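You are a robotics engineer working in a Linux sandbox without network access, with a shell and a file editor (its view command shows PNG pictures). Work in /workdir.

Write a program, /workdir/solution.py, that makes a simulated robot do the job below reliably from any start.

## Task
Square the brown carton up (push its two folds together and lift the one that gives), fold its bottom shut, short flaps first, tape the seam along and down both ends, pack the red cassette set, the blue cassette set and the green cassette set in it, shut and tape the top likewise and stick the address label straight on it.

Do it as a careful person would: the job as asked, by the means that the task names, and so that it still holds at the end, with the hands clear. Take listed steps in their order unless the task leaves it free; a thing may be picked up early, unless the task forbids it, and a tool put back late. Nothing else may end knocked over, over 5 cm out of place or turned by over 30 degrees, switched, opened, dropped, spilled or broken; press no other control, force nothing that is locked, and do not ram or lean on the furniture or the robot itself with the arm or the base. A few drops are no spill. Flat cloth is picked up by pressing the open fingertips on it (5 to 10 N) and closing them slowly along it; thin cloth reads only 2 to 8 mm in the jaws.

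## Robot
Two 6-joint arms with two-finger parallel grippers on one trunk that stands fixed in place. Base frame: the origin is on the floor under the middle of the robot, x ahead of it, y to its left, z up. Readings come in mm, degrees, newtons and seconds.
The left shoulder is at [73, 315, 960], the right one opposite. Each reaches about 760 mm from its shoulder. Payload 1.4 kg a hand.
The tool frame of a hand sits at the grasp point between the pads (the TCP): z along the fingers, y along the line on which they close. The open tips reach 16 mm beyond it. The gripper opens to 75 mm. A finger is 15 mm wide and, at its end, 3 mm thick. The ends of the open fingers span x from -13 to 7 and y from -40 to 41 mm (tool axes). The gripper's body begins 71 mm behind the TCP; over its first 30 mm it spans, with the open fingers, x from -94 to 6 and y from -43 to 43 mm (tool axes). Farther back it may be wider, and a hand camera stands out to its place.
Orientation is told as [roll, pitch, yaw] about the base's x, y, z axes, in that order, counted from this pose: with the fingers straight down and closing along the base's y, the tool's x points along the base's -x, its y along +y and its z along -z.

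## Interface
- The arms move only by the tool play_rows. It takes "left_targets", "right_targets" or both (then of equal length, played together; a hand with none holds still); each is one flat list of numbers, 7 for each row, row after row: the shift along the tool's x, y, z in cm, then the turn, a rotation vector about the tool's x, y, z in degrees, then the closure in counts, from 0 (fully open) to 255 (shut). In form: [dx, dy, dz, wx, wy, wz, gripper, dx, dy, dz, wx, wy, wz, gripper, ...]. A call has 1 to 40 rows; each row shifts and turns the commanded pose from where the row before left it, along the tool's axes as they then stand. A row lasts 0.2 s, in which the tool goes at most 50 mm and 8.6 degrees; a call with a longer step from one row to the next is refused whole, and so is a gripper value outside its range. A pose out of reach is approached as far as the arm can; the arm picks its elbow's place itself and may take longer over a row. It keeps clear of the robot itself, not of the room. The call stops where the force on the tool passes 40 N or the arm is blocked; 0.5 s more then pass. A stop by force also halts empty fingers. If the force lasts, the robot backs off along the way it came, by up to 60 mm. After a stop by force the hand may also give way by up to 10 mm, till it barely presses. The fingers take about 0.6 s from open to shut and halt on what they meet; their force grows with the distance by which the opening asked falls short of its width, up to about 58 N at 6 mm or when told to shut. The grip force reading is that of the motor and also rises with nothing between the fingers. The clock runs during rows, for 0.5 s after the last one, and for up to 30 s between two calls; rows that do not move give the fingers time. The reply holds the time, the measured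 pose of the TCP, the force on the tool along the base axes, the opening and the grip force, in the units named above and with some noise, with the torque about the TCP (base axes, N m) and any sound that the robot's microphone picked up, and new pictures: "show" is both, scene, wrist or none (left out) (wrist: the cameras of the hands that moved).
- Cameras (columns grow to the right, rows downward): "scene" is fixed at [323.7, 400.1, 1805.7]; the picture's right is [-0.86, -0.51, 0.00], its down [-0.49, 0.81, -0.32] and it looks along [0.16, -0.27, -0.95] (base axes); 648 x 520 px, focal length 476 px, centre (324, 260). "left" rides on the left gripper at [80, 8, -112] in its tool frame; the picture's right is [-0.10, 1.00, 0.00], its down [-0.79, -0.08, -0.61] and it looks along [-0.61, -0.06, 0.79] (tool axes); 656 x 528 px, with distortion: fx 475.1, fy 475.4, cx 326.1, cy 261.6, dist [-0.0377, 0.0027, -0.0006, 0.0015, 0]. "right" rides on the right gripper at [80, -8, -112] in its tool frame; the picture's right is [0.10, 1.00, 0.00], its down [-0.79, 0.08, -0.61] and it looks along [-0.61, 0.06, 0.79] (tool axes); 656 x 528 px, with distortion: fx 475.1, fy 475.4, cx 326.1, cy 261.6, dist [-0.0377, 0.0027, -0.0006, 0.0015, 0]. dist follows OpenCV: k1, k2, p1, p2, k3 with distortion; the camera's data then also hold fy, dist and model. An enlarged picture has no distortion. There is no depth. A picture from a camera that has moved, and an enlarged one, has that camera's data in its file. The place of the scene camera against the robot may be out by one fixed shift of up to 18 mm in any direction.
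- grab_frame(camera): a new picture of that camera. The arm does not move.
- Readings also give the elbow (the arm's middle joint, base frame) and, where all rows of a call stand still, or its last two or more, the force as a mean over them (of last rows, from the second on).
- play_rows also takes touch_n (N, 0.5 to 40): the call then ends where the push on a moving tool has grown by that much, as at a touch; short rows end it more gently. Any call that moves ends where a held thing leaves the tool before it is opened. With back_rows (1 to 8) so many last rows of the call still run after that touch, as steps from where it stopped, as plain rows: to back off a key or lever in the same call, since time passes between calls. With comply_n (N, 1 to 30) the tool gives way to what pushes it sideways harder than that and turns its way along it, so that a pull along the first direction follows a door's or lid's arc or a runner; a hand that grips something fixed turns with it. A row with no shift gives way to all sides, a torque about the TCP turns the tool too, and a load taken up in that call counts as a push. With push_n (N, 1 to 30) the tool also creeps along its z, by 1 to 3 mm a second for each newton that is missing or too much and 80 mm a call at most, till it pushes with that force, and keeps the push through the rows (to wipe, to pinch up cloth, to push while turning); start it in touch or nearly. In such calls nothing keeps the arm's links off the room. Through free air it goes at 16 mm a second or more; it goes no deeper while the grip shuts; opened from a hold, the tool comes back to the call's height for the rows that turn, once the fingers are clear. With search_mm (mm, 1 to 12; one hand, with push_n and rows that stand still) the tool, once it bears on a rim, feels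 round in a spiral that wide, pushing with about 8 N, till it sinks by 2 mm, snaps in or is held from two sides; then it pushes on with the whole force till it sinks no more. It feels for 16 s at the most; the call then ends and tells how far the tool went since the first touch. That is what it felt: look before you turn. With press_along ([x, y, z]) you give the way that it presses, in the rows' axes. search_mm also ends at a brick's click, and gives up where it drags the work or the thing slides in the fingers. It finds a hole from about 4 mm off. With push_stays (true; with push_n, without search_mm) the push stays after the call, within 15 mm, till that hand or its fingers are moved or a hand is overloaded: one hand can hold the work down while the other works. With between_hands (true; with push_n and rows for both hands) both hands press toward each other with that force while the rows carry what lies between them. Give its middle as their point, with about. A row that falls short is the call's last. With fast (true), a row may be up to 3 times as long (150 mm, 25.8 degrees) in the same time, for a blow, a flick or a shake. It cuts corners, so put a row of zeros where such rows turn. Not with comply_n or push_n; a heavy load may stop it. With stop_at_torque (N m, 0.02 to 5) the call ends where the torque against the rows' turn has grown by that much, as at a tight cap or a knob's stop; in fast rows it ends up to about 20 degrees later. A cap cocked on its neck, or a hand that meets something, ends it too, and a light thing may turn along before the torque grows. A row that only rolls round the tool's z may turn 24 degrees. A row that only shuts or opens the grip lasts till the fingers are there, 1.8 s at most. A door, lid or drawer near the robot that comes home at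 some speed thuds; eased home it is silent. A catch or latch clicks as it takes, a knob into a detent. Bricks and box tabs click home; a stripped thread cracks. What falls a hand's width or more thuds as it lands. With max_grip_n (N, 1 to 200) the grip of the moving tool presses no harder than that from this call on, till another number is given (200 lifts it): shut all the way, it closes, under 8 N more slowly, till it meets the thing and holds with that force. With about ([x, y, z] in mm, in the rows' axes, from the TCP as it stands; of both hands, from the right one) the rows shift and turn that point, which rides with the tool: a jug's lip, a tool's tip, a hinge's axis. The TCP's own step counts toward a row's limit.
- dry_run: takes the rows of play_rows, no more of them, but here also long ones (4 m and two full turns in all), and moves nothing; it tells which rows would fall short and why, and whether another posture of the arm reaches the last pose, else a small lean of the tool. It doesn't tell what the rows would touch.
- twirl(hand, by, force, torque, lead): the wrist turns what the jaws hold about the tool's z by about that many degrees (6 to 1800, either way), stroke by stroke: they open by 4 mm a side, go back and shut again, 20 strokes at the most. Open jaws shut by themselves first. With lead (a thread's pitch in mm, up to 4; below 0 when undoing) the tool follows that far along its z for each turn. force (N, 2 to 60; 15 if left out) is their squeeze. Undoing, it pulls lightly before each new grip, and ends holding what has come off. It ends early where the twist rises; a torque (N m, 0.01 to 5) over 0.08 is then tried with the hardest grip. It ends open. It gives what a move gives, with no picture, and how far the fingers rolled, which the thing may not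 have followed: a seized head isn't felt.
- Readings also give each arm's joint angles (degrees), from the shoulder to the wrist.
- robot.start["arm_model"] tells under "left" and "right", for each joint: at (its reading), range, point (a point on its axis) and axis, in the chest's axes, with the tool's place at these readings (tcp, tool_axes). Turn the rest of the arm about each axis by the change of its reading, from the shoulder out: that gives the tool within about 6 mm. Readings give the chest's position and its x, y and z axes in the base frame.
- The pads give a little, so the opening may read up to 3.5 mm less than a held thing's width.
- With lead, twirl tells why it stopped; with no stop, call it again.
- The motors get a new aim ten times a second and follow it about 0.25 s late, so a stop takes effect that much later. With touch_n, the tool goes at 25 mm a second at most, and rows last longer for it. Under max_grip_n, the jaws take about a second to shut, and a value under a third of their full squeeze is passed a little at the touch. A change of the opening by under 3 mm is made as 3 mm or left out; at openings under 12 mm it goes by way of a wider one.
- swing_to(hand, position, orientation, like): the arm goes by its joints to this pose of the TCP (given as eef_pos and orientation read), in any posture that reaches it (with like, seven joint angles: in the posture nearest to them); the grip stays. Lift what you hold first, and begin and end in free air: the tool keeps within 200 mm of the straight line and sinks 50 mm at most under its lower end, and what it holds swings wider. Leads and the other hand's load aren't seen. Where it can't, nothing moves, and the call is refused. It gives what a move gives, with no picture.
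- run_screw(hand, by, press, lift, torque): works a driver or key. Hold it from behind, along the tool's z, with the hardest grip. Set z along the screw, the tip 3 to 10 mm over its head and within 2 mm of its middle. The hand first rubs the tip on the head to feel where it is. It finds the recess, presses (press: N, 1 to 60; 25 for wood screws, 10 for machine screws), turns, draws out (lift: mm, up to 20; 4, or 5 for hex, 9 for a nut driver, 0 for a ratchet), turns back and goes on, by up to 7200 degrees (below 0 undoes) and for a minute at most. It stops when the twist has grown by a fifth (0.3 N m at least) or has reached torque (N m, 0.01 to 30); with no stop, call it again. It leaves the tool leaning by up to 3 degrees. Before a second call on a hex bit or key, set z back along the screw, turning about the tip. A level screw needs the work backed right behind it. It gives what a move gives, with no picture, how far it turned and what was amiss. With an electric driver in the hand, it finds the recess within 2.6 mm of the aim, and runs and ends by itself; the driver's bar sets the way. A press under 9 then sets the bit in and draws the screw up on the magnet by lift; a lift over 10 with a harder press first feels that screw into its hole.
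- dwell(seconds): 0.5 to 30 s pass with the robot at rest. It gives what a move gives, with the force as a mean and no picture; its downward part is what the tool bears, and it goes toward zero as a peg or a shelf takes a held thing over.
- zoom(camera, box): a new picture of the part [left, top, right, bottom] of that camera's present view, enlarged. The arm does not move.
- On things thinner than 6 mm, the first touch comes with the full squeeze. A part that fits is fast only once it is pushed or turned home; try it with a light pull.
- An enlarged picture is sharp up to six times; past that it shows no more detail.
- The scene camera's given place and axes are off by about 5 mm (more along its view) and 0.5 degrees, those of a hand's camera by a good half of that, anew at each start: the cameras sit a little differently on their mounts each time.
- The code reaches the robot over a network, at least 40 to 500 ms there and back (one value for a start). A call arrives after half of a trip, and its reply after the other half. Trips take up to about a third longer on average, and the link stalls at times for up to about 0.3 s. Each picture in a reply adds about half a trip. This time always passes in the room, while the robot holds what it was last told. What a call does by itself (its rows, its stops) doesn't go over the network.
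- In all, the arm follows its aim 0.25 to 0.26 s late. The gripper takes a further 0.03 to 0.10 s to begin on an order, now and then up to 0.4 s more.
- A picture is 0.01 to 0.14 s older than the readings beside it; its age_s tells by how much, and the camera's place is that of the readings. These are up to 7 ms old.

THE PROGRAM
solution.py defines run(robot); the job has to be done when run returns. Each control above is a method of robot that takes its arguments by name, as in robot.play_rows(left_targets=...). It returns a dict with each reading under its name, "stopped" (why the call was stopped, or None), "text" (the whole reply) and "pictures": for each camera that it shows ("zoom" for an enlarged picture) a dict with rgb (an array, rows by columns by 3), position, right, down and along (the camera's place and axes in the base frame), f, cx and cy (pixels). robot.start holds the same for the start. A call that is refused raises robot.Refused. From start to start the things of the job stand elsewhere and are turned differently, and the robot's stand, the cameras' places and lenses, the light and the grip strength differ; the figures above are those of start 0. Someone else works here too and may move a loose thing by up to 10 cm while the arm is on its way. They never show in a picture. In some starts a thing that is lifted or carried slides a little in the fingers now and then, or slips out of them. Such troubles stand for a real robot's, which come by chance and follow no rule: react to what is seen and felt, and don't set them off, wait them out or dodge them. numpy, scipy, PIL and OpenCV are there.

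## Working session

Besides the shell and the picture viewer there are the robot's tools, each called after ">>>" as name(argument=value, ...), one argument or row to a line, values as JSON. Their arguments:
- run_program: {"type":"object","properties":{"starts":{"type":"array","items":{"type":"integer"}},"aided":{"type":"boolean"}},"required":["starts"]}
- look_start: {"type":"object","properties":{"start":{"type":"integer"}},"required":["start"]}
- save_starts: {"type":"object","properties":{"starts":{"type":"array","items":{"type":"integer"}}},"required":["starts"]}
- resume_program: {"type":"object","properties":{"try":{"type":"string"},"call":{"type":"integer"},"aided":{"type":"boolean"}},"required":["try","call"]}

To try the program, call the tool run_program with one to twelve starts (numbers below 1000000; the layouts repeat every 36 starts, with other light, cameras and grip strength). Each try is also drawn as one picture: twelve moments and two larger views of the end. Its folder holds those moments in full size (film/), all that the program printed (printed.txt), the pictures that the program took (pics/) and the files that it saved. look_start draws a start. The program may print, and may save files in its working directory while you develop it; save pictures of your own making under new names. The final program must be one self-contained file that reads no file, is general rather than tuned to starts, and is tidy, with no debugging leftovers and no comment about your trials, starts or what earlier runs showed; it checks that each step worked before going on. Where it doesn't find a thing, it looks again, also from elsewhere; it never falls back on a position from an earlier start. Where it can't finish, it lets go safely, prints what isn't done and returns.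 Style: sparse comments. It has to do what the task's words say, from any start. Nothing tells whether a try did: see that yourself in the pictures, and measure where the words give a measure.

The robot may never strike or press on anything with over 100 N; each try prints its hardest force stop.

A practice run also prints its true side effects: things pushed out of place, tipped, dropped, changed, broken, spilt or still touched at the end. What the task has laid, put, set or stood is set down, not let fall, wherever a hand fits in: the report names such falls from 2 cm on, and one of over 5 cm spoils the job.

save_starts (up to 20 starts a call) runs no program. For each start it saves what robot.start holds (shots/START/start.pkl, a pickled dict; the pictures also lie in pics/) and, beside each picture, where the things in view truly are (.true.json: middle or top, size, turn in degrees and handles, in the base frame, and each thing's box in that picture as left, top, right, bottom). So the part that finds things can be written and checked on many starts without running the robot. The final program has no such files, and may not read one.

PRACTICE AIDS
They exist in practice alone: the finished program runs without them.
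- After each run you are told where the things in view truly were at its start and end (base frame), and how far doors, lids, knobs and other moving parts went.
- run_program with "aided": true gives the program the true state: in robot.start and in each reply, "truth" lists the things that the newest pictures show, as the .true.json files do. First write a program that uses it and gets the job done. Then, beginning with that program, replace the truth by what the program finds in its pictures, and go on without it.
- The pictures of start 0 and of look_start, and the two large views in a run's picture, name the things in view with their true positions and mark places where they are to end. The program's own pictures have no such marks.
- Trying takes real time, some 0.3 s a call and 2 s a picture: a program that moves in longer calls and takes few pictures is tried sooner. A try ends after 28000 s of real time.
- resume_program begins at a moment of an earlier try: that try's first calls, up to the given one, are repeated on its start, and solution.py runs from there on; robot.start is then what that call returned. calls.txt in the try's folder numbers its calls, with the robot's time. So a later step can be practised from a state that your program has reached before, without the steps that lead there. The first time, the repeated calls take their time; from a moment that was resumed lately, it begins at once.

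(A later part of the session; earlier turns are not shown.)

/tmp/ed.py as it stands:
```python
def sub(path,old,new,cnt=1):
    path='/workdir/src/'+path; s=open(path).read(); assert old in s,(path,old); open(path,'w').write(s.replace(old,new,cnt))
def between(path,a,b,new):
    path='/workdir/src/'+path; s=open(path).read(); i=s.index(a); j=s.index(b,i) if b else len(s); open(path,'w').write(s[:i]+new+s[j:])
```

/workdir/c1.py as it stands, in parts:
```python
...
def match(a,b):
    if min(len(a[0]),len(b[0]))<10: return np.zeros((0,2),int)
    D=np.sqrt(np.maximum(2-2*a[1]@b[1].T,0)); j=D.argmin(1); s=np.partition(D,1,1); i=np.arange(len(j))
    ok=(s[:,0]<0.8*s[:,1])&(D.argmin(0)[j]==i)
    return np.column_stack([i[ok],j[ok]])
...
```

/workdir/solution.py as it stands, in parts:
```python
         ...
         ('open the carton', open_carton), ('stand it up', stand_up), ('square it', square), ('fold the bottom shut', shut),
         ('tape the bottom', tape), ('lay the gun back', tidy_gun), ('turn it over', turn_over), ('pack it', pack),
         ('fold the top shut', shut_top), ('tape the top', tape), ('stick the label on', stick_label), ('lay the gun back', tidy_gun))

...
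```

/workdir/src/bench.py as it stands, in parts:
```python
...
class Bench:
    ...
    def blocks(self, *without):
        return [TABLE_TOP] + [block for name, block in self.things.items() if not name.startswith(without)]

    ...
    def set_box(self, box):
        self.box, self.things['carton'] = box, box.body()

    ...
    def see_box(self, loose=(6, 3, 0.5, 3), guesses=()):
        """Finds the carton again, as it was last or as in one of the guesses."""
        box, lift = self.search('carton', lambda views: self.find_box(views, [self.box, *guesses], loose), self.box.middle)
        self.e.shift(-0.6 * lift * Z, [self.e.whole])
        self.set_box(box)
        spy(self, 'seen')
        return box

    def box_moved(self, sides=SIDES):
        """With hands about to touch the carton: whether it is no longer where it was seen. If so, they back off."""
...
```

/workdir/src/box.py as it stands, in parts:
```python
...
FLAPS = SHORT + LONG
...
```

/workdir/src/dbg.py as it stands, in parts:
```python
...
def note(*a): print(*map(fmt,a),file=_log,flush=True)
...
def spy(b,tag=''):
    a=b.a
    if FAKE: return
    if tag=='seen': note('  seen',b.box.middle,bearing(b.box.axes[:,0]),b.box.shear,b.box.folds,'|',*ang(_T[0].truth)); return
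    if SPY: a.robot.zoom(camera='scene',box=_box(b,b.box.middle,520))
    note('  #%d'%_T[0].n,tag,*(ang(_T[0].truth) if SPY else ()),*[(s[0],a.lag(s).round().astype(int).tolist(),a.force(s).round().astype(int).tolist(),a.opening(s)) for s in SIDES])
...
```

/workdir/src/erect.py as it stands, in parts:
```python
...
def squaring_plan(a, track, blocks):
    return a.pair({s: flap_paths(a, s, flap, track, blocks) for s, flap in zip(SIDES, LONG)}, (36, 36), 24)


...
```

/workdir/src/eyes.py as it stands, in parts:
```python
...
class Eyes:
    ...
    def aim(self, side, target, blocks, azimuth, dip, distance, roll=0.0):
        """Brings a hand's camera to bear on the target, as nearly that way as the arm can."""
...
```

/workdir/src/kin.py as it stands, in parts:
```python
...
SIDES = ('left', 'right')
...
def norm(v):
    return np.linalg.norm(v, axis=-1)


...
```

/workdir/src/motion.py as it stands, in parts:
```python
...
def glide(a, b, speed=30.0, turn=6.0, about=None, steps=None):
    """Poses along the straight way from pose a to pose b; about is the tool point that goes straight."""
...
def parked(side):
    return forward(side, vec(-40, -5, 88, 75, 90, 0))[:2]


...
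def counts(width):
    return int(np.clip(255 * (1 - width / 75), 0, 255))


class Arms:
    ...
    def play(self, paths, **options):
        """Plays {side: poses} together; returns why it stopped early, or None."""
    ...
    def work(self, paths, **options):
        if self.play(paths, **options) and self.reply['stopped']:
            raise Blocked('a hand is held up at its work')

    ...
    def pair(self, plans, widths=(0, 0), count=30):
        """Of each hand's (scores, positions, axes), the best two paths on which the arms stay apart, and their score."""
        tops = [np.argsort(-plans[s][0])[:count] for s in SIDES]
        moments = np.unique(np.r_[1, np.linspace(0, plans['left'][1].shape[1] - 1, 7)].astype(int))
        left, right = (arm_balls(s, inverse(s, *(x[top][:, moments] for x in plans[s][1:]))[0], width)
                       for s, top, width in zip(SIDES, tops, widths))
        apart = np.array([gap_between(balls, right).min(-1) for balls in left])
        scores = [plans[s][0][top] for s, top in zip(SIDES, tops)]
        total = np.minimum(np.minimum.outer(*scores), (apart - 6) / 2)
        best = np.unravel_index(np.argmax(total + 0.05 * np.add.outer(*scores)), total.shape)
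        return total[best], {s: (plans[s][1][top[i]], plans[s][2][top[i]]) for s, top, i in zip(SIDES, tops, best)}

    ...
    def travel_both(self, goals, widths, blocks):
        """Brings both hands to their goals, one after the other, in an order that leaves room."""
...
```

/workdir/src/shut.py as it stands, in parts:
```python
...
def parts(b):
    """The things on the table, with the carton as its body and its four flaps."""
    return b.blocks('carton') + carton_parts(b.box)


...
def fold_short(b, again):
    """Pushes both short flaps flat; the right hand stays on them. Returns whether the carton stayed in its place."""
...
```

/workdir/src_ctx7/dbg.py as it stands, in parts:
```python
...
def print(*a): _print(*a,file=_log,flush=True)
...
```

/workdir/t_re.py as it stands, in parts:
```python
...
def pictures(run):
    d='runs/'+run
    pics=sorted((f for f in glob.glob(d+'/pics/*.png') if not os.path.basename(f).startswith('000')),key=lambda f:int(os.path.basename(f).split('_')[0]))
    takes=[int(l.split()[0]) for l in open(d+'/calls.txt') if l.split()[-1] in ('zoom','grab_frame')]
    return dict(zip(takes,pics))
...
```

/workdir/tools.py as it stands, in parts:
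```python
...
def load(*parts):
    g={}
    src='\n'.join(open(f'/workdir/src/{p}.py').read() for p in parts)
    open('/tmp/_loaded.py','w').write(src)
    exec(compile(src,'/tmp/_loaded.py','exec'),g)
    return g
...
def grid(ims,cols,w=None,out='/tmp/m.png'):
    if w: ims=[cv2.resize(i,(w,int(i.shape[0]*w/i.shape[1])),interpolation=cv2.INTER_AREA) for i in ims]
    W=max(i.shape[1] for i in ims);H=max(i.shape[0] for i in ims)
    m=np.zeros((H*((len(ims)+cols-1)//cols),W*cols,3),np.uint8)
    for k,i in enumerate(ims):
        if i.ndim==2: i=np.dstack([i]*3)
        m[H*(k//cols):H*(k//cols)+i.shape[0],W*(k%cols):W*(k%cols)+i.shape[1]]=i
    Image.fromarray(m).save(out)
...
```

```bash
cd /workdir && cp -r src /tmp/src_105 && grep -ln "def flap_paths" src/*.py; grep -n "def flap_paths" -A14 src/erect.py; grep -n "^def square" -A34 src/erect.py; grep -n "^def fold_short" -A28 src/shut.py; grep -n "^def shut" -A20 src/shut.py; grep -n "class Bench" -A16 src/bench.py; cat ed.py; cat src/xf.py; sed -n 60,100p src/dbg.py
```

```text
src/erect.py
92:def flap_paths(a, side, flap, track, blocks):
93-    """Scores and paths for a hand that comes down on a long flap of the standing tube and takes it along the track."""
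94-    along, lean, roll = np.array(list(itertools.product((-70, -45, -20, 0, 20, 45, 70), range(-70, 71, 10), (90, -90))), float).T
95-    states = [(track[0], track[0].folds[FLAPS.index(flap)], radius) for radius in (96, 46)] + [(c, 0, 46) for c in track[1:]] + [(track[-1], 0, 96)]
96-    ps = np.stack([c.on_flap(flap, angle, radius, along) for c, angle, radius in states], 1)
97-    Rs = np.array([c.flap_axes(flap, angle) for c, angle, _ in states]) @ (rot(X, 180 + lean) @ rot(Z, roll))[:, None]
98-    checked = np.linspace(2, len(states) - 1, 8).astype(int)
99-    score = np.minimum(a.score(side, ps[:, :2], Rs[:, :2], 40, blocks + [track[0].flap(f) for f in SHORT], [track[0].flap(flap)], False), 11)
100-    best = np.argsort(np.abs(along) / 50 - np.minimum(score, inverse(side, ps, Rs)[1].min(1)))[:48]
101-    score = np.minimum(score[best], a.score(side, ps[best][:, checked], Rs[best][:, checked], 10, blocks, other=False))
102-    return score - np.abs(along[best]) / 50, ps[best], Rs[best]
103-
104-
105-def squaring_plan(a, track, blocks):
106-    return a.pair({s: flap_paths(a, s, flap, track, blocks) for s, flap in zip(SIDES, LONG)}, (36, 36), 24)
133:def square(b):
134-    """Works the standing tube's creases until it stays square, and takes it to the work spot."""
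135-    a, over = b.a, {1: 140.0, -1: 46.0}
136-    for _ in range(7):
137-        box, blocks = b.box, b.blocks('carton')
138-        way = 1 if box.shear < 90 else -1
139-        off = abs(box.shear - 90) > 4.5 and box.under.max() < 45
140-        if not off and at_spot(box, b.spot):
141-            return
142-        far, home = over[way] if off else None, b.standing if off else b.spot
143-        tracks = [tube_track(box, box, far, goal) for goal in toward(box, b.spot, (1, 0.5, 0) if off else (1, 0.7, 0.4))]
144-        track, score = first_good(tracks + [tube_track(box, home, far, home)], [lambda track: squaring_plan(a, track, blocks)[0]], 3)
145-        plan = squaring_plan
146-        if score < 0:
147-            tracks, plan, off = [tube_track(box, goal, None, goal) for goal in toward(box, home)], carrying_by_flap, False
148-            track = first_good(tracks, [lambda track: plan(a, track, blocks)[0]], 3)[0]
149-        score, plans = plan(a, track, blocks)
150-        note('square', score, box.shear, over[way], list(plans), place_of(track[-1]))
151-        a.travel_both({s: parked(s) for s in SIDES} | {s: (ps[0], Rs[0]) for s, (ps, Rs) in plans.items()}, (38, 38), parts(b))
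152-        if b.box_moved(plans):
153-            b.see_box((12, 6, 3, 4))
154-            continue
155-        a.play({s: glide(a.aim[s], (ps[1], Rs[1]), 15) + [(ps[1], Rs[1], 255)] for s, (ps, Rs) in plans.items()}, max_grip_n=30)
156-        spy(b, 'pinched')
157-        a.play({s: list(zip(ps, Rs))[1:-1] for s, (ps, Rs) in plans.items()})
158-        spy(b, 'sheared')
159-        a.play({s: [(ps[-2], Rs[-2], counts(36))] + glide(a.aim[s], (ps[-1], Rs[-1]), 15) for s, (ps, Rs) in plans.items()})
160-        b.set_box(track[-1])
161-        over[way] += off * np.clip(90 - b.see_box((6, 4, 6, 4)).shear, -10, 10)
162-    if abs(b.box.shear - 90) > 8:
163-        raise Trouble('the carton does not stay square')
164-
165-
166-def at_spot(box, spot):
167-    return norm((box.middle - spot.middle)[:2]) < 14 and box.axes[:, 0] @ spot.axes[:, 0] > cos(6)
93:def fold_short(b, again):
94-    """Pushes both short flaps flat; the right hand stays on them. Returns whether the carton stayed in its place."""
95-    a, box = b.a, b.box
96-    length = box.axes[:, 0]
97-    score, paths = straddle_plan(a, box, b.blocks('carton'), again)
98-    note('straddle', score, paths['left'][0][1].T @ box.axes)
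99-    a.travel_both({s: shifted(s, path[0], path[0][1][:, 2] * -50) for s, path in paths.items()}, (75, 75), parts(b))
100-    if b.box_moved():
101-        return False
102-    a.play({s: glide(a.aim[s], path[0], 15) for s, path in paths.items()})
103-    a.work(paths)
104-    for _ in range(4):
105-        off = (a.point('right') - box.middle) @ length + 1
106-        note('right', (a.point('right') - box.middle) @ box.axes, 'left', (a.point('left') - box.middle) @ box.axes)
107-        if abs(off) < 2:
108-            break
109-        a.shift('right', -length * off, speed=4)
110-    spy(b, 'straddled')
111-    felt = (a.point('left') - box.middle) @ (length + Z) > -22
112-    a.shift('left', Z * 15 - length * 15, speed=8)
113-    a.shift('left', Z * 10 - length * 50)
114-    b.set_box(box.but(folds=(97, 97, *box.folds[2:])))
115-    if felt or not b.box_moved():
116-        return True
117-    a.move('right', *shifted('right', a.aim['right'], Z * 50), speed=12)
118-    return False
119-
120-
121-def fold_long(b, straddled):
155:def shut(b):
156-    """Folds the upper end's flaps in, the short ones first, till the long ones stay leaning over them."""
157-    for attempt in range(6):
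158-        if b.box.folds[2:].min() > 28:
159-            return
160-        trapped = b.box.folds[2:].max() > 25
161-        if not trapped:
162-            square(b)
163-        elif first_plan(b.a, b.box, b.blocks('carton'))[0] < 0:
164-            bring_box(b, b.spot)
165-        if trapped or fold_short(b, attempt > 0):
166-            fold_long(b, not trapped)
167-            b.set_box(b.box.but(folds=(85, 85, 39, 44)))
168-        see_flaps(b)
169-    raise Trouble('the flaps do not stay folded')
5:class Bench:
6-    """The robot and what it knows of the things on the table."""
7-
8-    def __init__(self, robot):
9-        self.a = Arms(robot)
10-        self.e = Eyes(self.a)
11-        self.things, self.packed, self.eased, self.slant = {}, [], False, 0
12-        self.surveyed = self.table = self.box = self.gun = self.gun_home = self.gun_left = None
13-        self.label = self.label_held = self.label_laid = self.opening = self.standing = self.spot = self.turning = None
14-
15-    def blocks(self, *without):
16-        return [TABLE_TOP] + [block for name, block in self.things.items() if not name.startswith(without)]
17-
18-    def solids(self, *without):
19-        """What may stand between a camera and a thing."""
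20-        return [Block(b.middle, b.axes, b.size * 0.85) for b in self.blocks(*without)[1:]]
21-
def sub(path,old,new,cnt=1):
    path='/workdir/src/'+path; s=open(path).read(); assert old in s,(path,old); open(path,'w').write(s.replace(old,new,cnt))
def between(path,a,b,new):
    path='/workdir/src/'+path; s=open(path).read(); i=s.index(a); j=s.index(b,i) if b else len(s); open(path,'w').write(s[:i]+new+s[j:])
import sys
_work0=Arms.work; _N=[0]
class Enough(BaseException): pass
def _work(self,paths,**o):
    if sys._getframe(1).f_code.co_name!='fold_short' or FAKE: return _work0(self,paths,**o)
    b=_B[0]; _N[0]+=(b.box.under.max()<45)
    if _N[0]==4: raise Enough
    if _N[0] in (2,3) and b.box.under.max()<45:
        cuts=(0,1,3,5,7,10,13,17) if _N[0]==2 else (0,4,8,17)
        for i,j in zip(cuts,cuts[1:]):
            _work0(self,{s:p[i:j] for s,p in paths.items()},**o); spy(b,'fold%d'%j)
            for s in SIDES: self.robot.grab_frame(camera=s)
    else: _work0(self,paths,**o)
Arms.work=_work
_run0=run
def run(robot):
    try: _run0(robot)
    except Enough: note('ENOUGH')
    return x
def dec(x):
    if isinstance(x,tuple) and len(x)==3 and isinstance(x[0],str) and x[0]=='@':
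        o=object.__new__(globals()[x[1]]); vars(o).update(x[2]); return o
    if isinstance(x,dict): return {k:dec(v) for k,v in x.items()}
    return x
def save(b,name):
    if FAKE: return
    st=dict(b={k:v for k,v in vars(b).items() if k not in('a','e','surveyed')},a={k:v for k,v in vars(b.a).items() if k not in('robot','reply')},
            e={k:v for k,v in vars(b.e).items() if k not in('a','robot')},FOOT=dict(FOOT),ZERO=dict(ZERO),reply={k:v for k,v in b.a.reply.items() if k!='pictures'},call=_T[0].n)
    pickle.dump(enc(st),open(f'ck_{name}.pkl','wb')); note('== checkpoint',name,'call',_T[0].n,'t',b.a.reply['time'],'cpu',time.process_time())
def resumed(robot,path):
    st=dec(pickle.load(open(path,'rb'))); FOOT.update(st['FOOT']); ZERO.update(st['ZERO'])
    if FAKE: robot.put(st['reply'])
    b=object.__new__(Bench); b.a=object.__new__(Arms); b.e=object.__new__(Eyes)
    b.label_held=b.label_laid=None; b.eased=False; b.slant=0; vars(b).update(st['b']); vars(b.a).update(st['a']); vars(b.e).update(st['e'])
    b.a.robot=b.e.robot=Tap(robot,st['call']); b.a.reply=st['reply']; b.e.a=b.a; b.e.place(b.e.whole)
    return b
def run(robot):
    b=_B[0]=resumed(robot,FROM) if FROM else Bench(Tap(robot))
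    try:
        for i,(name,step) in enumerate(STEPS):
            if FIRST_STEP<=i<=LAST_STEP:
                note('>>',i,name)
                if FAKE: step(b); continue
                trouble=attempt(b,step)
                for last in (False,False,True):
                    if trouble is None: break
                    if last or isinstance(trouble,Slipped): b.label_held=None
                    attempt(b,let_go)
                    if last: note('GAVE UP',trouble); return
                    trouble=attempt(b,look_again,step)
                save(b,i)
        if 'extra' in globals(): extra(b); save(b,'x')
        note('DONE')
    except Exception:
        note(traceback.format_exc()[-900:])
        if FAKE: raise
def lspy(b,tag=''):
    if FAKE: return
    a=b.a
```

```bash
cd /workdir && python3 - <<'E'
from ed import *
sub('erect.py',"def flap_paths(a, side, flap, track, blocks):\n    \"\"\"Scores and paths for a hand that comes down on a long flap of the standing tube and takes it along the track.\"\"\"",
"def flap_paths(a, side, flap, track, blocks, bends=0):\n    \"\"\"Scores and paths for a hand that comes down on a long flap of the standing tube and takes it along the track, bent in by bends.\"\"\"")
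sub('erect.py',"    states = [(track[0], track[0].folds[FLAPS.index(flap)], radius) for radius in (96, 46)] + [(c, 0, 46) for c in track[1:]] + [(track[-1], 0, 96)]\n",
"    held = [(c, bend, 46) for c, bend in zip(track[1:], np.broadcast_to(bends, len(track) - 1))]\n    states = [(track[0], track[0].folds[FLAPS.index(flap)], radius) for radius in (96, 46)] + held + [(track[-1], 0, 96)]\n")
sub('erect.py',"def squaring_plan(a, track, blocks):\n    return a.pair({s: flap_paths(a, s, flap, track, blocks) for","def squaring_plan(a, track, blocks, bends=0):\n    return a.pair({s: flap_paths(a, s, flap, track, blocks, bends) for")
between('erect.py',"        a.travel_both({s: parked(s) for s in SIDES} | {s: (ps[0], Rs[0]) for s, (ps, Rs) in plans.items()}, (38, 38), parts(b))","        b.set_box(track[-1])\n        over[way]",
"""        if not work_flaps(b, plans):
            b.see_box((12, 6, 3, 4))
            continue
""")
sub('erect.py',"def square(b):\n",'''def work_flaps(b, plans):
    """The hands pinch the long flaps, follow their paths and let go; returns False if the carton was no longer there."""
    a = b.a
    a.travel_both({s: parked(s) for s in SIDES} | {s: (ps[0], Rs[0]) for s, (ps, Rs) in plans.items()}, (38, 38), parts(b))
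    if b.box_moved(plans):
        return False
    a.play({s: glide(a.aim[s], (ps[1], Rs[1]), 15) + [(ps[1], Rs[1], 255)] for s, (ps, Rs) in plans.items()}, max_grip_n=30)
    a.play({s: list(zip(ps, Rs))[1:-1] for s, (ps, Rs) in plans.items()})
    a.play({s: [(ps[-2], Rs[-2], counts(36))] + glide(a.aim[s], (ps[-1], Rs[-1]), 15) for s, (ps, Rs) in plans.items()})
    return True


def square(b):
''')
sub('shut.py',"    a.work(paths)\n    for _ in range(4):","    b.barred = True\n    a.work(paths)\n    b.barred = False\n    for _ in range(4):")
sub('shut.py',"def shut(b):\n",'''def splay(b):
    """Bends both long flaps outward, as one that leans in bars the way of the short ones."""
    bends = np.interp(range(24), (0, 7, 17, 23), (0, -28, -28, -4))
    score, plans = squaring_plan(b.a, [b.box] * 25, b.blocks('carton'), bends)
    note('splay', score, b.box.folds)
    if score > 0:
        work_flaps(b, plans)
        b.see_box((12, 6, 3, 6))
        note('splayed', b.box.folds)


def shut(b):
''')
sub('shut.py',"    for attempt in range(6):\n        if b.box.folds","    for tries in range(6):\n        if b.box.folds")
sub('shut.py',"fold_short(b, attempt > 0)","fold_short(b, tries > 0)")
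sub('shut.py',"            square(b)\n        elif first_plan","            square(b)\n            if b.barred:\n                splay(b)\n        elif first_plan")
sub('bench.py',"self.things, self.packed, self.eased, self.slant = {}, [], False, 0","self.things, self.packed, self.eased, self.barred, self.slant = {}, [], False, False, 0")
sub('dbg.py',"b.eased=False;","b.eased=b.barred=False;")
E
cat > src/xs.py <<'E'
_square0=square; _M=[0]
def square(b):
    _square0(b)
    if not _M[0]:
        _M[0]=1
        bends=np.interp(range(24),(0,7,17,23),(0,26,26,5))
        score,plans=squaring_plan(b.a,[b.box]*25,b.blocks('carton'),bends); note('bend in',score)
        work_flaps(b,plans); b.see_box((12,6,3,6)); spy(b,'seen')
E
grep -n "    def see_box" -A22 src/bench.py; ./mk3.sh 11 100_start180 10 xs
```

```text
70:    def see_box(self, loose=(6, 3, 0.5, 3), guesses=()):
71-        """Finds the carton again, as it was last or as in one of the guesses."""
72-        box, lift = self.search('carton', lambda views: self.find_box(views, [self.box, *guesses], loose), self.box.middle)
73-        self.e.shift(-0.6 * lift * Z, [self.e.whole])
74-        self.set_box(box)
75-        spy(self, 'seen')
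76-        return box
77-
78-    def box_moved(self, sides=SIDES):
79-        """With hands about to touch the carton: whether it is no longer where it was seen. If so, they back off."""
80-        a, box = self.a, self.box
81-        views = [self.e.hand(s) for s in sides] + [self.e.scene(box.middle, 520)]
82-        model = lambda k: box.but(middle=box.middle + k[:3], axes=rot(Z, k[3]) @ box.axes).plates()
83-        off, support, length = fit(model, (0, 0, 0, 0), (4, 4, 2, 1.5), views, 'card', self.solids('carton'), 10)
84-        note('moved?', off, support * 100, length)
85-        moved = length > 100 and (support < 0.5 or norm(off * (1, 1, 0, 1)) > 8)
86-        if moved:
87-            a.play({s: glide(a.aim[s], shifted(s, a.aim[s], Z * 40)) for s in sides})
88-        return moved
89-
90-    def get_bearings(self):
91-        self.surveyed, marks = self.e.survey()
92-        self.table, self.things['leaflet'] = find_table(self.surveyed), find_leaflet(marks)
resume /workdir/runs/100_start180/ck_10.pkl 571
```

>>> resume_program(
  try="100_start180",
  call=571,
  aided=true,
)

```text
start 180: the program ran to its end; ended at 1147 s after 72 calls; force stops 1, the hardest at 71 N; side effects: none; picture: runs/106_start180/film.png
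truly, at the start (base frame, mm): brown carton middle [515.0, 100.0, 742.0], turned -90.0 degrees; cassette set middle [440.0, 303.0, 776.0], turned 75.0 degrees; brown carton inside top [473.0, 100.0, 813.0], turned -90.0 degrees; cassette set middle [551.0, 343.0, 776.0], turned -7.0 degrees; cassette set middle [500.0, 453.0, 776.0], turned -170.0 degrees; address label middle [455.0, -280.0, 815.0], turned -90.0 degrees; brown carton back bottom flap middle [431.0, -40.0, 751.0], turned to 0.0 degrees (shut 90.0, open 0.0); brown carton right bottom flap middle [435.0, -70.0, 744.0], turned to -0.0 degrees (shut 90.0, open 0.0); brown carton front bottom flap middle [431.0, 100.0, 742.0], turned to 0.0 degrees (shut 90.0, open 0.0); brown carton left bottom flap middle [435.0, 130.0, 748.0], turned to 0.0 degrees (shut 90.0, open 0.0); brown carton back wall middle [515.0, -40.0, 751.0], turned to 178.0 degrees (shut 90.0, open 0.0); brown carton left wall middle [515.0, 130.0, 748.0], turned to 2.0 degrees (shut 90.0, open 0.0); label feeder middle [481.0, -280.0, 777.0], turned -90.0 degrees; brown carton back top flap middle [599.0, -40.0, 751.0], turned to 0.0 degrees (shut 90.0, open 0.0); brown carton front top flap middle [599.0, 100.0, 742.0], turned to 0.0 degrees (shut 90.0, open 0.0); brown carton left top flap middle [595.0, 130.0, 748.0], turned to 0.0 degrees (shut 90.0, open 0.0)
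truly, at the end (base frame, mm): brown carton middle [536.0, 9.0, 790.0], turned -42.0 degrees; cassette set middle [525.0, -79.0, 783.0], turned 48.0 degrees; cassette set middle [488.0, -43.0, 779.0], turned -134.0 degrees; address label middle [455.0, -280.0, 815.0], turned -90.0 degrees; brown carton back top flap middle [459.0, -80.0, 862.0], turned to 48.1 degrees (shut 90.0, open 0.0); brown carton left top flap middle [440.0, 0.0, 836.0], turned to 87.0 degrees (shut 90.0, open 0.0); brown carton front top flap middle [521.0, -7.0, 866.0], turned to 37.3 degrees (shut 90.0, open 0.0); brown carton left wall middle [413.0, 23.0, 790.0], turned to 88.6 degrees (shut 90.0, open 0.0); brown carton back wall middle [442.0, -99.0, 790.0], turned to 91.4 degrees (shut 90.0, open 0.0); brown carton right top flap middle [537.0, -90.0, 836.0], turned to 87.7 degrees (shut 90.0, open 0.0); brown carton left bottom flap middle [440.0, 0.0, 745.0], turned to 89.7 degrees (shut 90.0, open 0.0); label feeder middle [481.0, -280.0, 777.0], turned -90.0 degrees; brown carton right wall middle [564.0, -113.0, 790.0], turned to 88.6 degrees (shut 90.0, open 0.0); red tape gun middle [644.0, -296.0, 769.0], turned -85.0 degrees
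truly, parts that move: brown carton back bottom flap turns from 90 (shut) to 0 (open) degrees: 0 at the start, -15.6 to 90.3 on the way, 90 at the end; brown carton right bottom flap turns from 90 (shut) to 0 (open) degrees: -0 at the start, -0.1 to 100.1 on the way, 89.7 at the end; brown carton front bottom flap turns from 90 (shut) to 0 (open) degrees: 0 at the start, -0.9 to 90.3 on the way, 90 at the end; brown carton left bottom flap turns from 90 (shut) to 0 (open) degrees: 0 at the start, 0 to 98.3 on the way, 89.7 at the end; brown carton back wall turns from 90 (shut) to 0 (open) degrees: 178 at the start, 59.3 to 178 on the way, 91.4 at the end; brown carton left wall turns from 90 (shut) to 0 (open) degrees: 2 at the start, 2 to 120.7 on the way, 88.6 at the end; brown carton back top flap turns from 90 (shut) to 0 (open) degrees: 0 at the start, -0.8 to 88.2 on the way, 48.1 at the end; brown carton front top flap turns from 90 (shut) to 0 (open) degrees: 0 at the start, -2.4 to 69.3 on the way, 37.3 at the end
```

```bash
cd /workdir; cut -c1-230 runs/106_start180/log.txt | head -60; cp solution.py /tmp/dbg106.py; cp /tmp/sol_105.py solution.py
```

```text
>> 11 fold the top shut
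spot 8 [485. -50. -40.]
square 11.0 92.0 46.0 (left right) [485. -50. -40.]
moved? [ 0.7 -0.  -1.7  0.3] 95.8 1180
  lift -0.5 (89.2)
  seen [483.3 -46.7 790. ] -39.4 89.9 [-0.5 -1.8  0.3 -1.6] | W 88.6 Bb:90 Lb:90 Lt:-1 ([487.5 -46.5 790. ]) ((-40.0 90))
bend in -4.1
moved? [ 0.3 -2.  -1.8 -0.6] 94.6 920
STOP 1059.1 stopped in row 9 (right hand): the force on the tool passed its limit at 71 N (the readings are from after the stop); the commanded pose is now the measured one
resync right [ 0.6 -2.   1.8 -1.4  0.8  0.8]
  lift 0.5 (95.3)
  seen [489.3 -43.2 790. ] -40.0 90.7 [ 0.1  0.6  0.5 -1.9] | W 88.6 Bb:90 Lb:90 Ft:1 Lt:1 ([492.5 -43.  790. ]) ((-40.0 90))
  seen [489.3 -43.2 790. ] -40.0 90.7 [ 0.1  0.6  0.5 -1.9] | W 88.6 Bb:90 Lb:90 Ft:1 Lt:1 ([492.5 -43.  790. ]) ((-40.0 90))
straddle 8.9 [[-0.59 -0.   -0.81] [-0.    1.   -0.  ] [ 0.81 -0.   -0.59]]
moved? [ 0.8 -0.5 -2.6 -0.1] 92.1 1650
right [  4.6 -28.8  39.6] left [-61.1  -4.7  39.9]
right [  0.8 -27.8  37.2] left [-61.1  -4.7  39.9]
  #617 straddled W 88.6 Bb:90 Lb:90 Rb:90 Ft:1 Lt:101 Rt:99 ([491.5 -42.  790. ]) ((-42.0 90)) (l (-6 11 -13) (0 0 4) 74.6) (r (-5 4 1) (0 -1 1) 74.9)
first 6.1 [-88.8  71.6  94. ] [[-0.34  0.01 -0.94] [ 0.    1.    0.01] [ 0.94  0.   -0.34]] 75.0 dip -6.0
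  #628 first W 88.6 Bb:90 Fb:90 Lb:90 Ft:65 Lt:88 Rt:87 ([490.5 -44.5 790. ]) ((-41.0 90)) (l (0 1 -9) (0 2 -1) 3.1) (r (2 -1 3) (1 1 0) 74.9)
second 9.0 [-59.2 -96.2 103. ] [[-0.5  -0.75 -0.43] [-0.87  0.43  0.25] [-0.    0.5  -0.87]]
  #631 second W 88.6 Bb:90 Fb:90 Lb:90 Bt:88 Ft:43 Lt:90 Rt:90 ([489.5 -44.5 790. ]) ((-42.0 90)) (l (-1 1 -6) (1 2 0) 2.9) (r (-6 -6 -5) (-1 -1 5) 0.0)
  lift -0.7 (92.6)
  seen [485.3 -45.1 790. ] -42.1 91.3 [84.9 88.4 36.5 50.1] | W 88.6 Bb:90 Lb:90 Bt:48 Ft:37 Lt:87 Rt:88 ([489. -45. 790.]) ((-42.0 90))
== checkpoint 11 call 643 t 1146.6 cpu 11.2
DONE
```

```bash
cd /workdir && cmp solution.py runs/105_start200/solution.py && echo same && python3 - <<'E'
from tools import *
import re
ims=[]
for s in range(189,201):
    if s==193: continue
    d=f'runs/105_start{s}'
    pics=sorted((f for f in glob.glob(d+'/pics/*.png') if not os.path.basename(f).startswith('000')),key=lambda f:int(os.path.basename(f).split('_')[0]))
    takes=[float(l.split()[1]) for l in open(d+'/calls.txt') if l.split()[-1] in ('zoom','grab_frame')]
    T={}
    for l in open(d+'/printed.txt'):
        m=re.match(r'(\d+) s: (.*)',l)
        if m: T.setdefault(m[2],int(m[1]))
    for name,t in (('bottom',T['turn it over']),('top',T['stick the label on'])):
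        c=[p for p,tt in zip(pics,takes) if tt<=t+.6 and 'left' in p]
        im=(255*(np.array(Image.open(c[-1]).convert('RGB'))/255.)**.7).astype(np.uint8)[20:380,100:560].copy()
        cv2.putText(im,f'{s} {name}',(4,22),0,.8,(255,255,0),2); ims.append(im)
grid(ims,6,300)
E
```

```text
same
```

View /tmp/m.png

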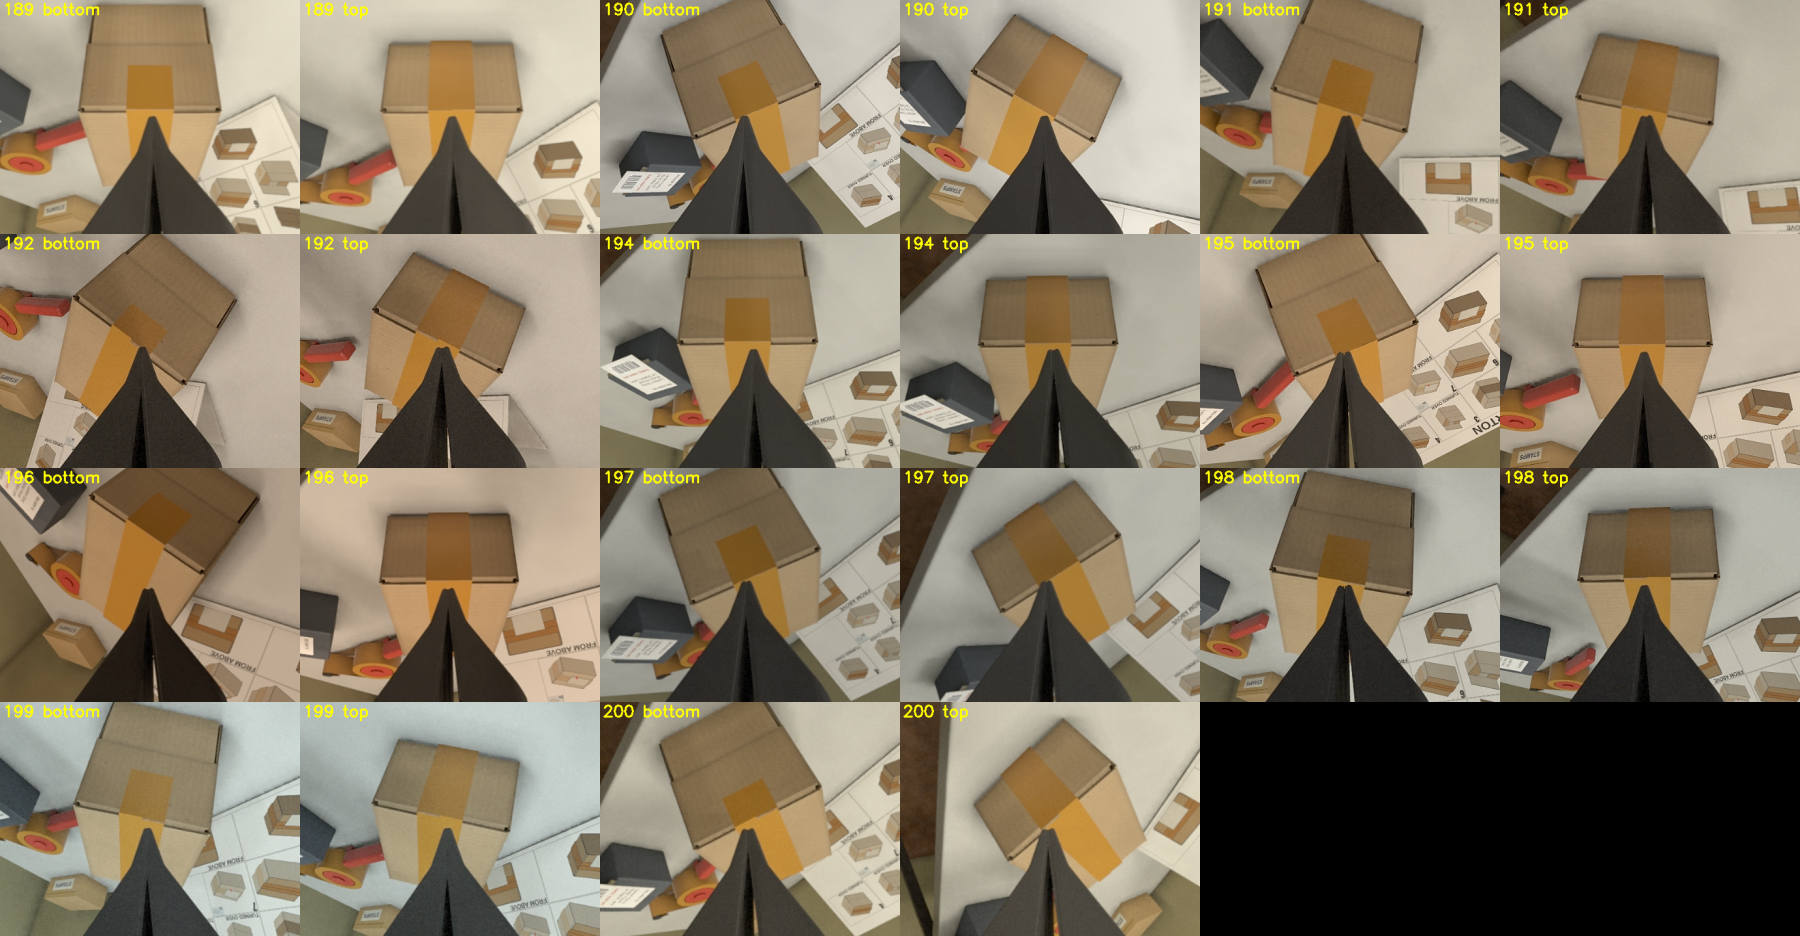

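```bash
cd /workdir && cat runs/105_start189/pics/709_right.json | head -c 600; python3 - <<'E'
from tools import *
import re,json
W={189:((430,79),(581,-58)),190:((421,28),(574,-107)),191:((414,26),(569,-106)),192:((407,22),(557,-116)),194:((413,30),(568,-102)),195:((390,100),(571,8)),196:((373,-13),(576,6)),197:((406,89),(579,-19)),198:((369,-18),(571,-42)),199:((411,40),(561,-98)),200:((410,46),(560,-92))}
ims=[]
for s,(n,f) in W.items():
    d=f'runs/105_start{s}'
    pics=sorted((p for p in glob.glob(d+'/pics/*.png') if not os.path.basename(p).startswith('000')),key=lambda p:int(os.path.basename(p).split('_')[0]))
    takes=[float(l.split()[1]) for l in open(d+'/calls.txt') if l.split()[-1] in ('zoom','grab_frame')]
    T={}
    for l in open(d+'/printed.txt'):
        m=re.match(r'(\d+) s: (.*)',l)
        if m: T.setdefault(m[2],int(m[1]))
    far=np.array([*f,800.]); out=far-np.array([*n,800.]); out/=np.linalg.norm(out)
    best=(-9,None)
    for p,t in zip(pics,takes):
        if t<T['stick the label on']-25: continue
        j=json.load(open(p[:-3]+'json')); pos=np.array(j.get('position',j.get('position_mm',[0,0,0])),float); al=np.array(j.get('along',j.get('looks_along',[0,0,-1])),float)
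        v=pos-far; v/=np.linalg.norm(v)
        if -v@al>.8: best=max(best,(v@out,p))
    print(s,best)
    if best[1]:
        im=(255*(np.array(Image.open(best[1]).convert('RGB'))/255.)**.7).astype(np.uint8); cv2.putText(im,f'{s}',(4,22),0,.8,(255,255,0),2); ims.append(im)
grid(ims,4,400)
E
```

```text
{"position": [299.4, -182.0, 1112.1], "right": [-0.6681, 0.744, -0.016], "down": [0.4425, 0.4145, 0.7953], "along": [0.5983, 0.5242, -0.6061], "f": 475.1, "cx": 326.1, "cy": 261.6, "fy": 475.4, "dist": [-0.0377, 0.0027, -0.0006, 0.0015, 0], "model": "radial", "age_s": 0.044}189 (np.float64(-0.007034440350296056), 'runs/105_start189/pics/721_right.png')
190 (np.float64(0.14663024476446207), 'runs/105_start190/pics/716_right.png')
191 (np.float64(-0.042744255215364124), 'runs/105_start191/pics/785_right.png')
192 (np.float64(-0.03635714241300902), 'runs/105_start192/pics/714_right.png')
194 (np.float64(0.07939808303695256), 'runs/105_start194/pics/821_right.png')
195 (np.float64(-0.1796584379467122), 'runs/105_start195/pics/771_right.png')
196 (np.float64(-0.051558864733628466), 'runs/105_start196/pics/770_left.png')
197 (np.float64(0.0328167163454301), 'runs/105_start197/pics/738_right.png')
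198 (np.float64(-0.2521733371326999), 'runs/105_start198/pics/761_zoom.png')
199 (np.float64(0.09370669138731477), 'runs/105_start199/pics/713_right.png')
200 (np.float64(0.0629643886340844), 'runs/105_start200/pics/743_right.png')
```

View /tmp/m.png

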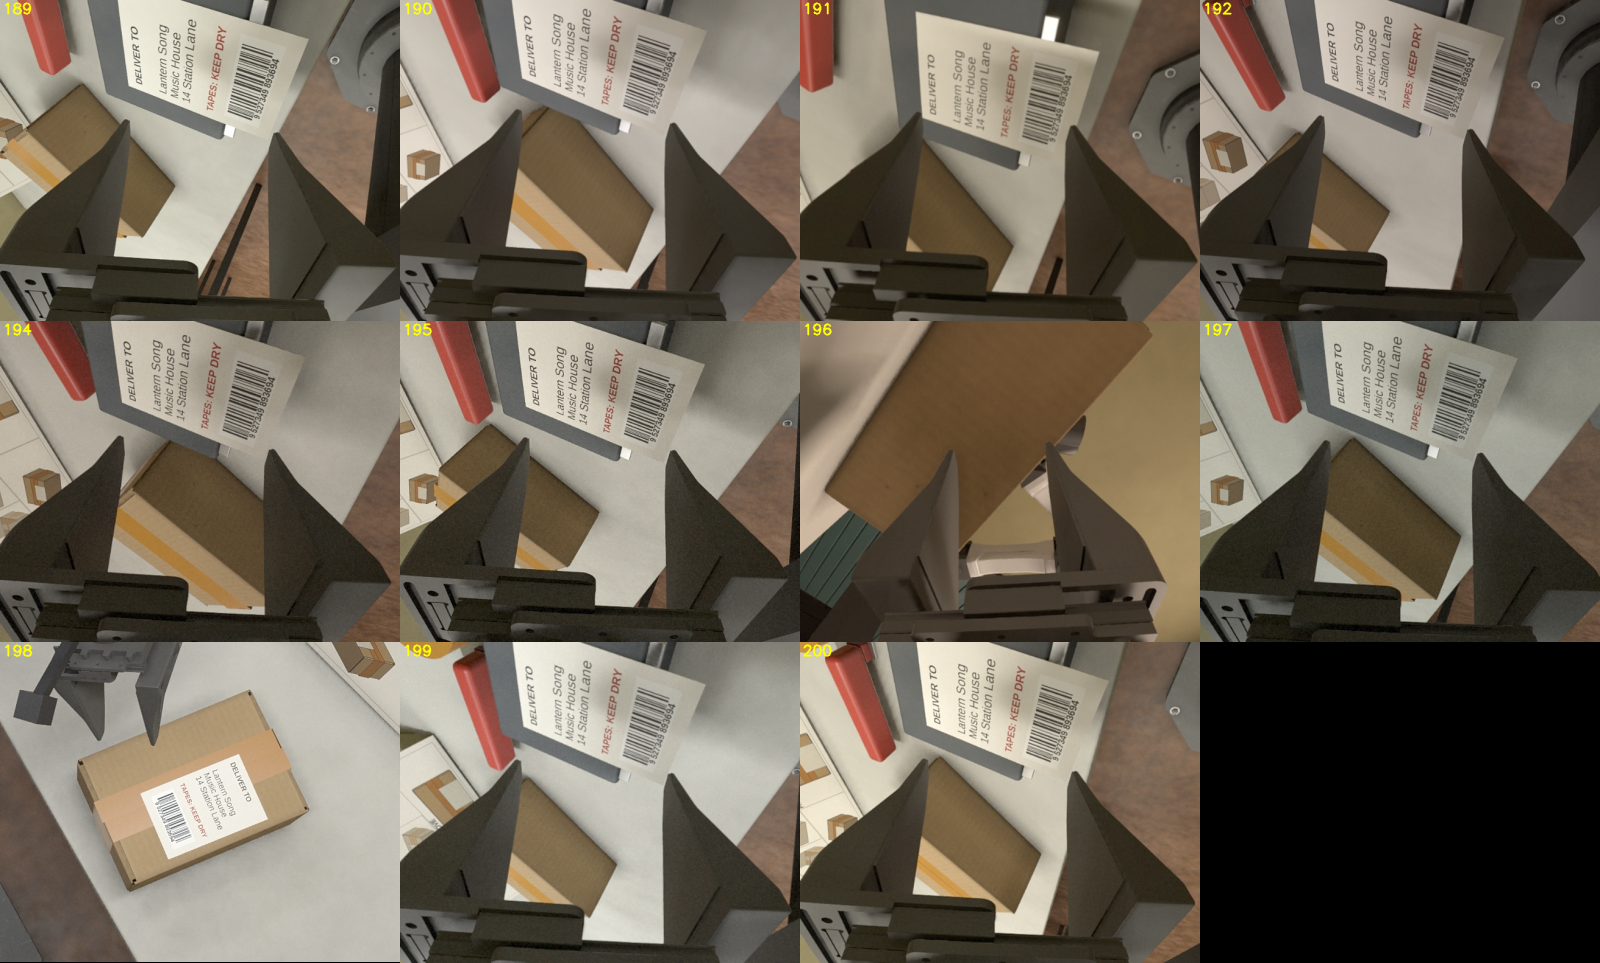

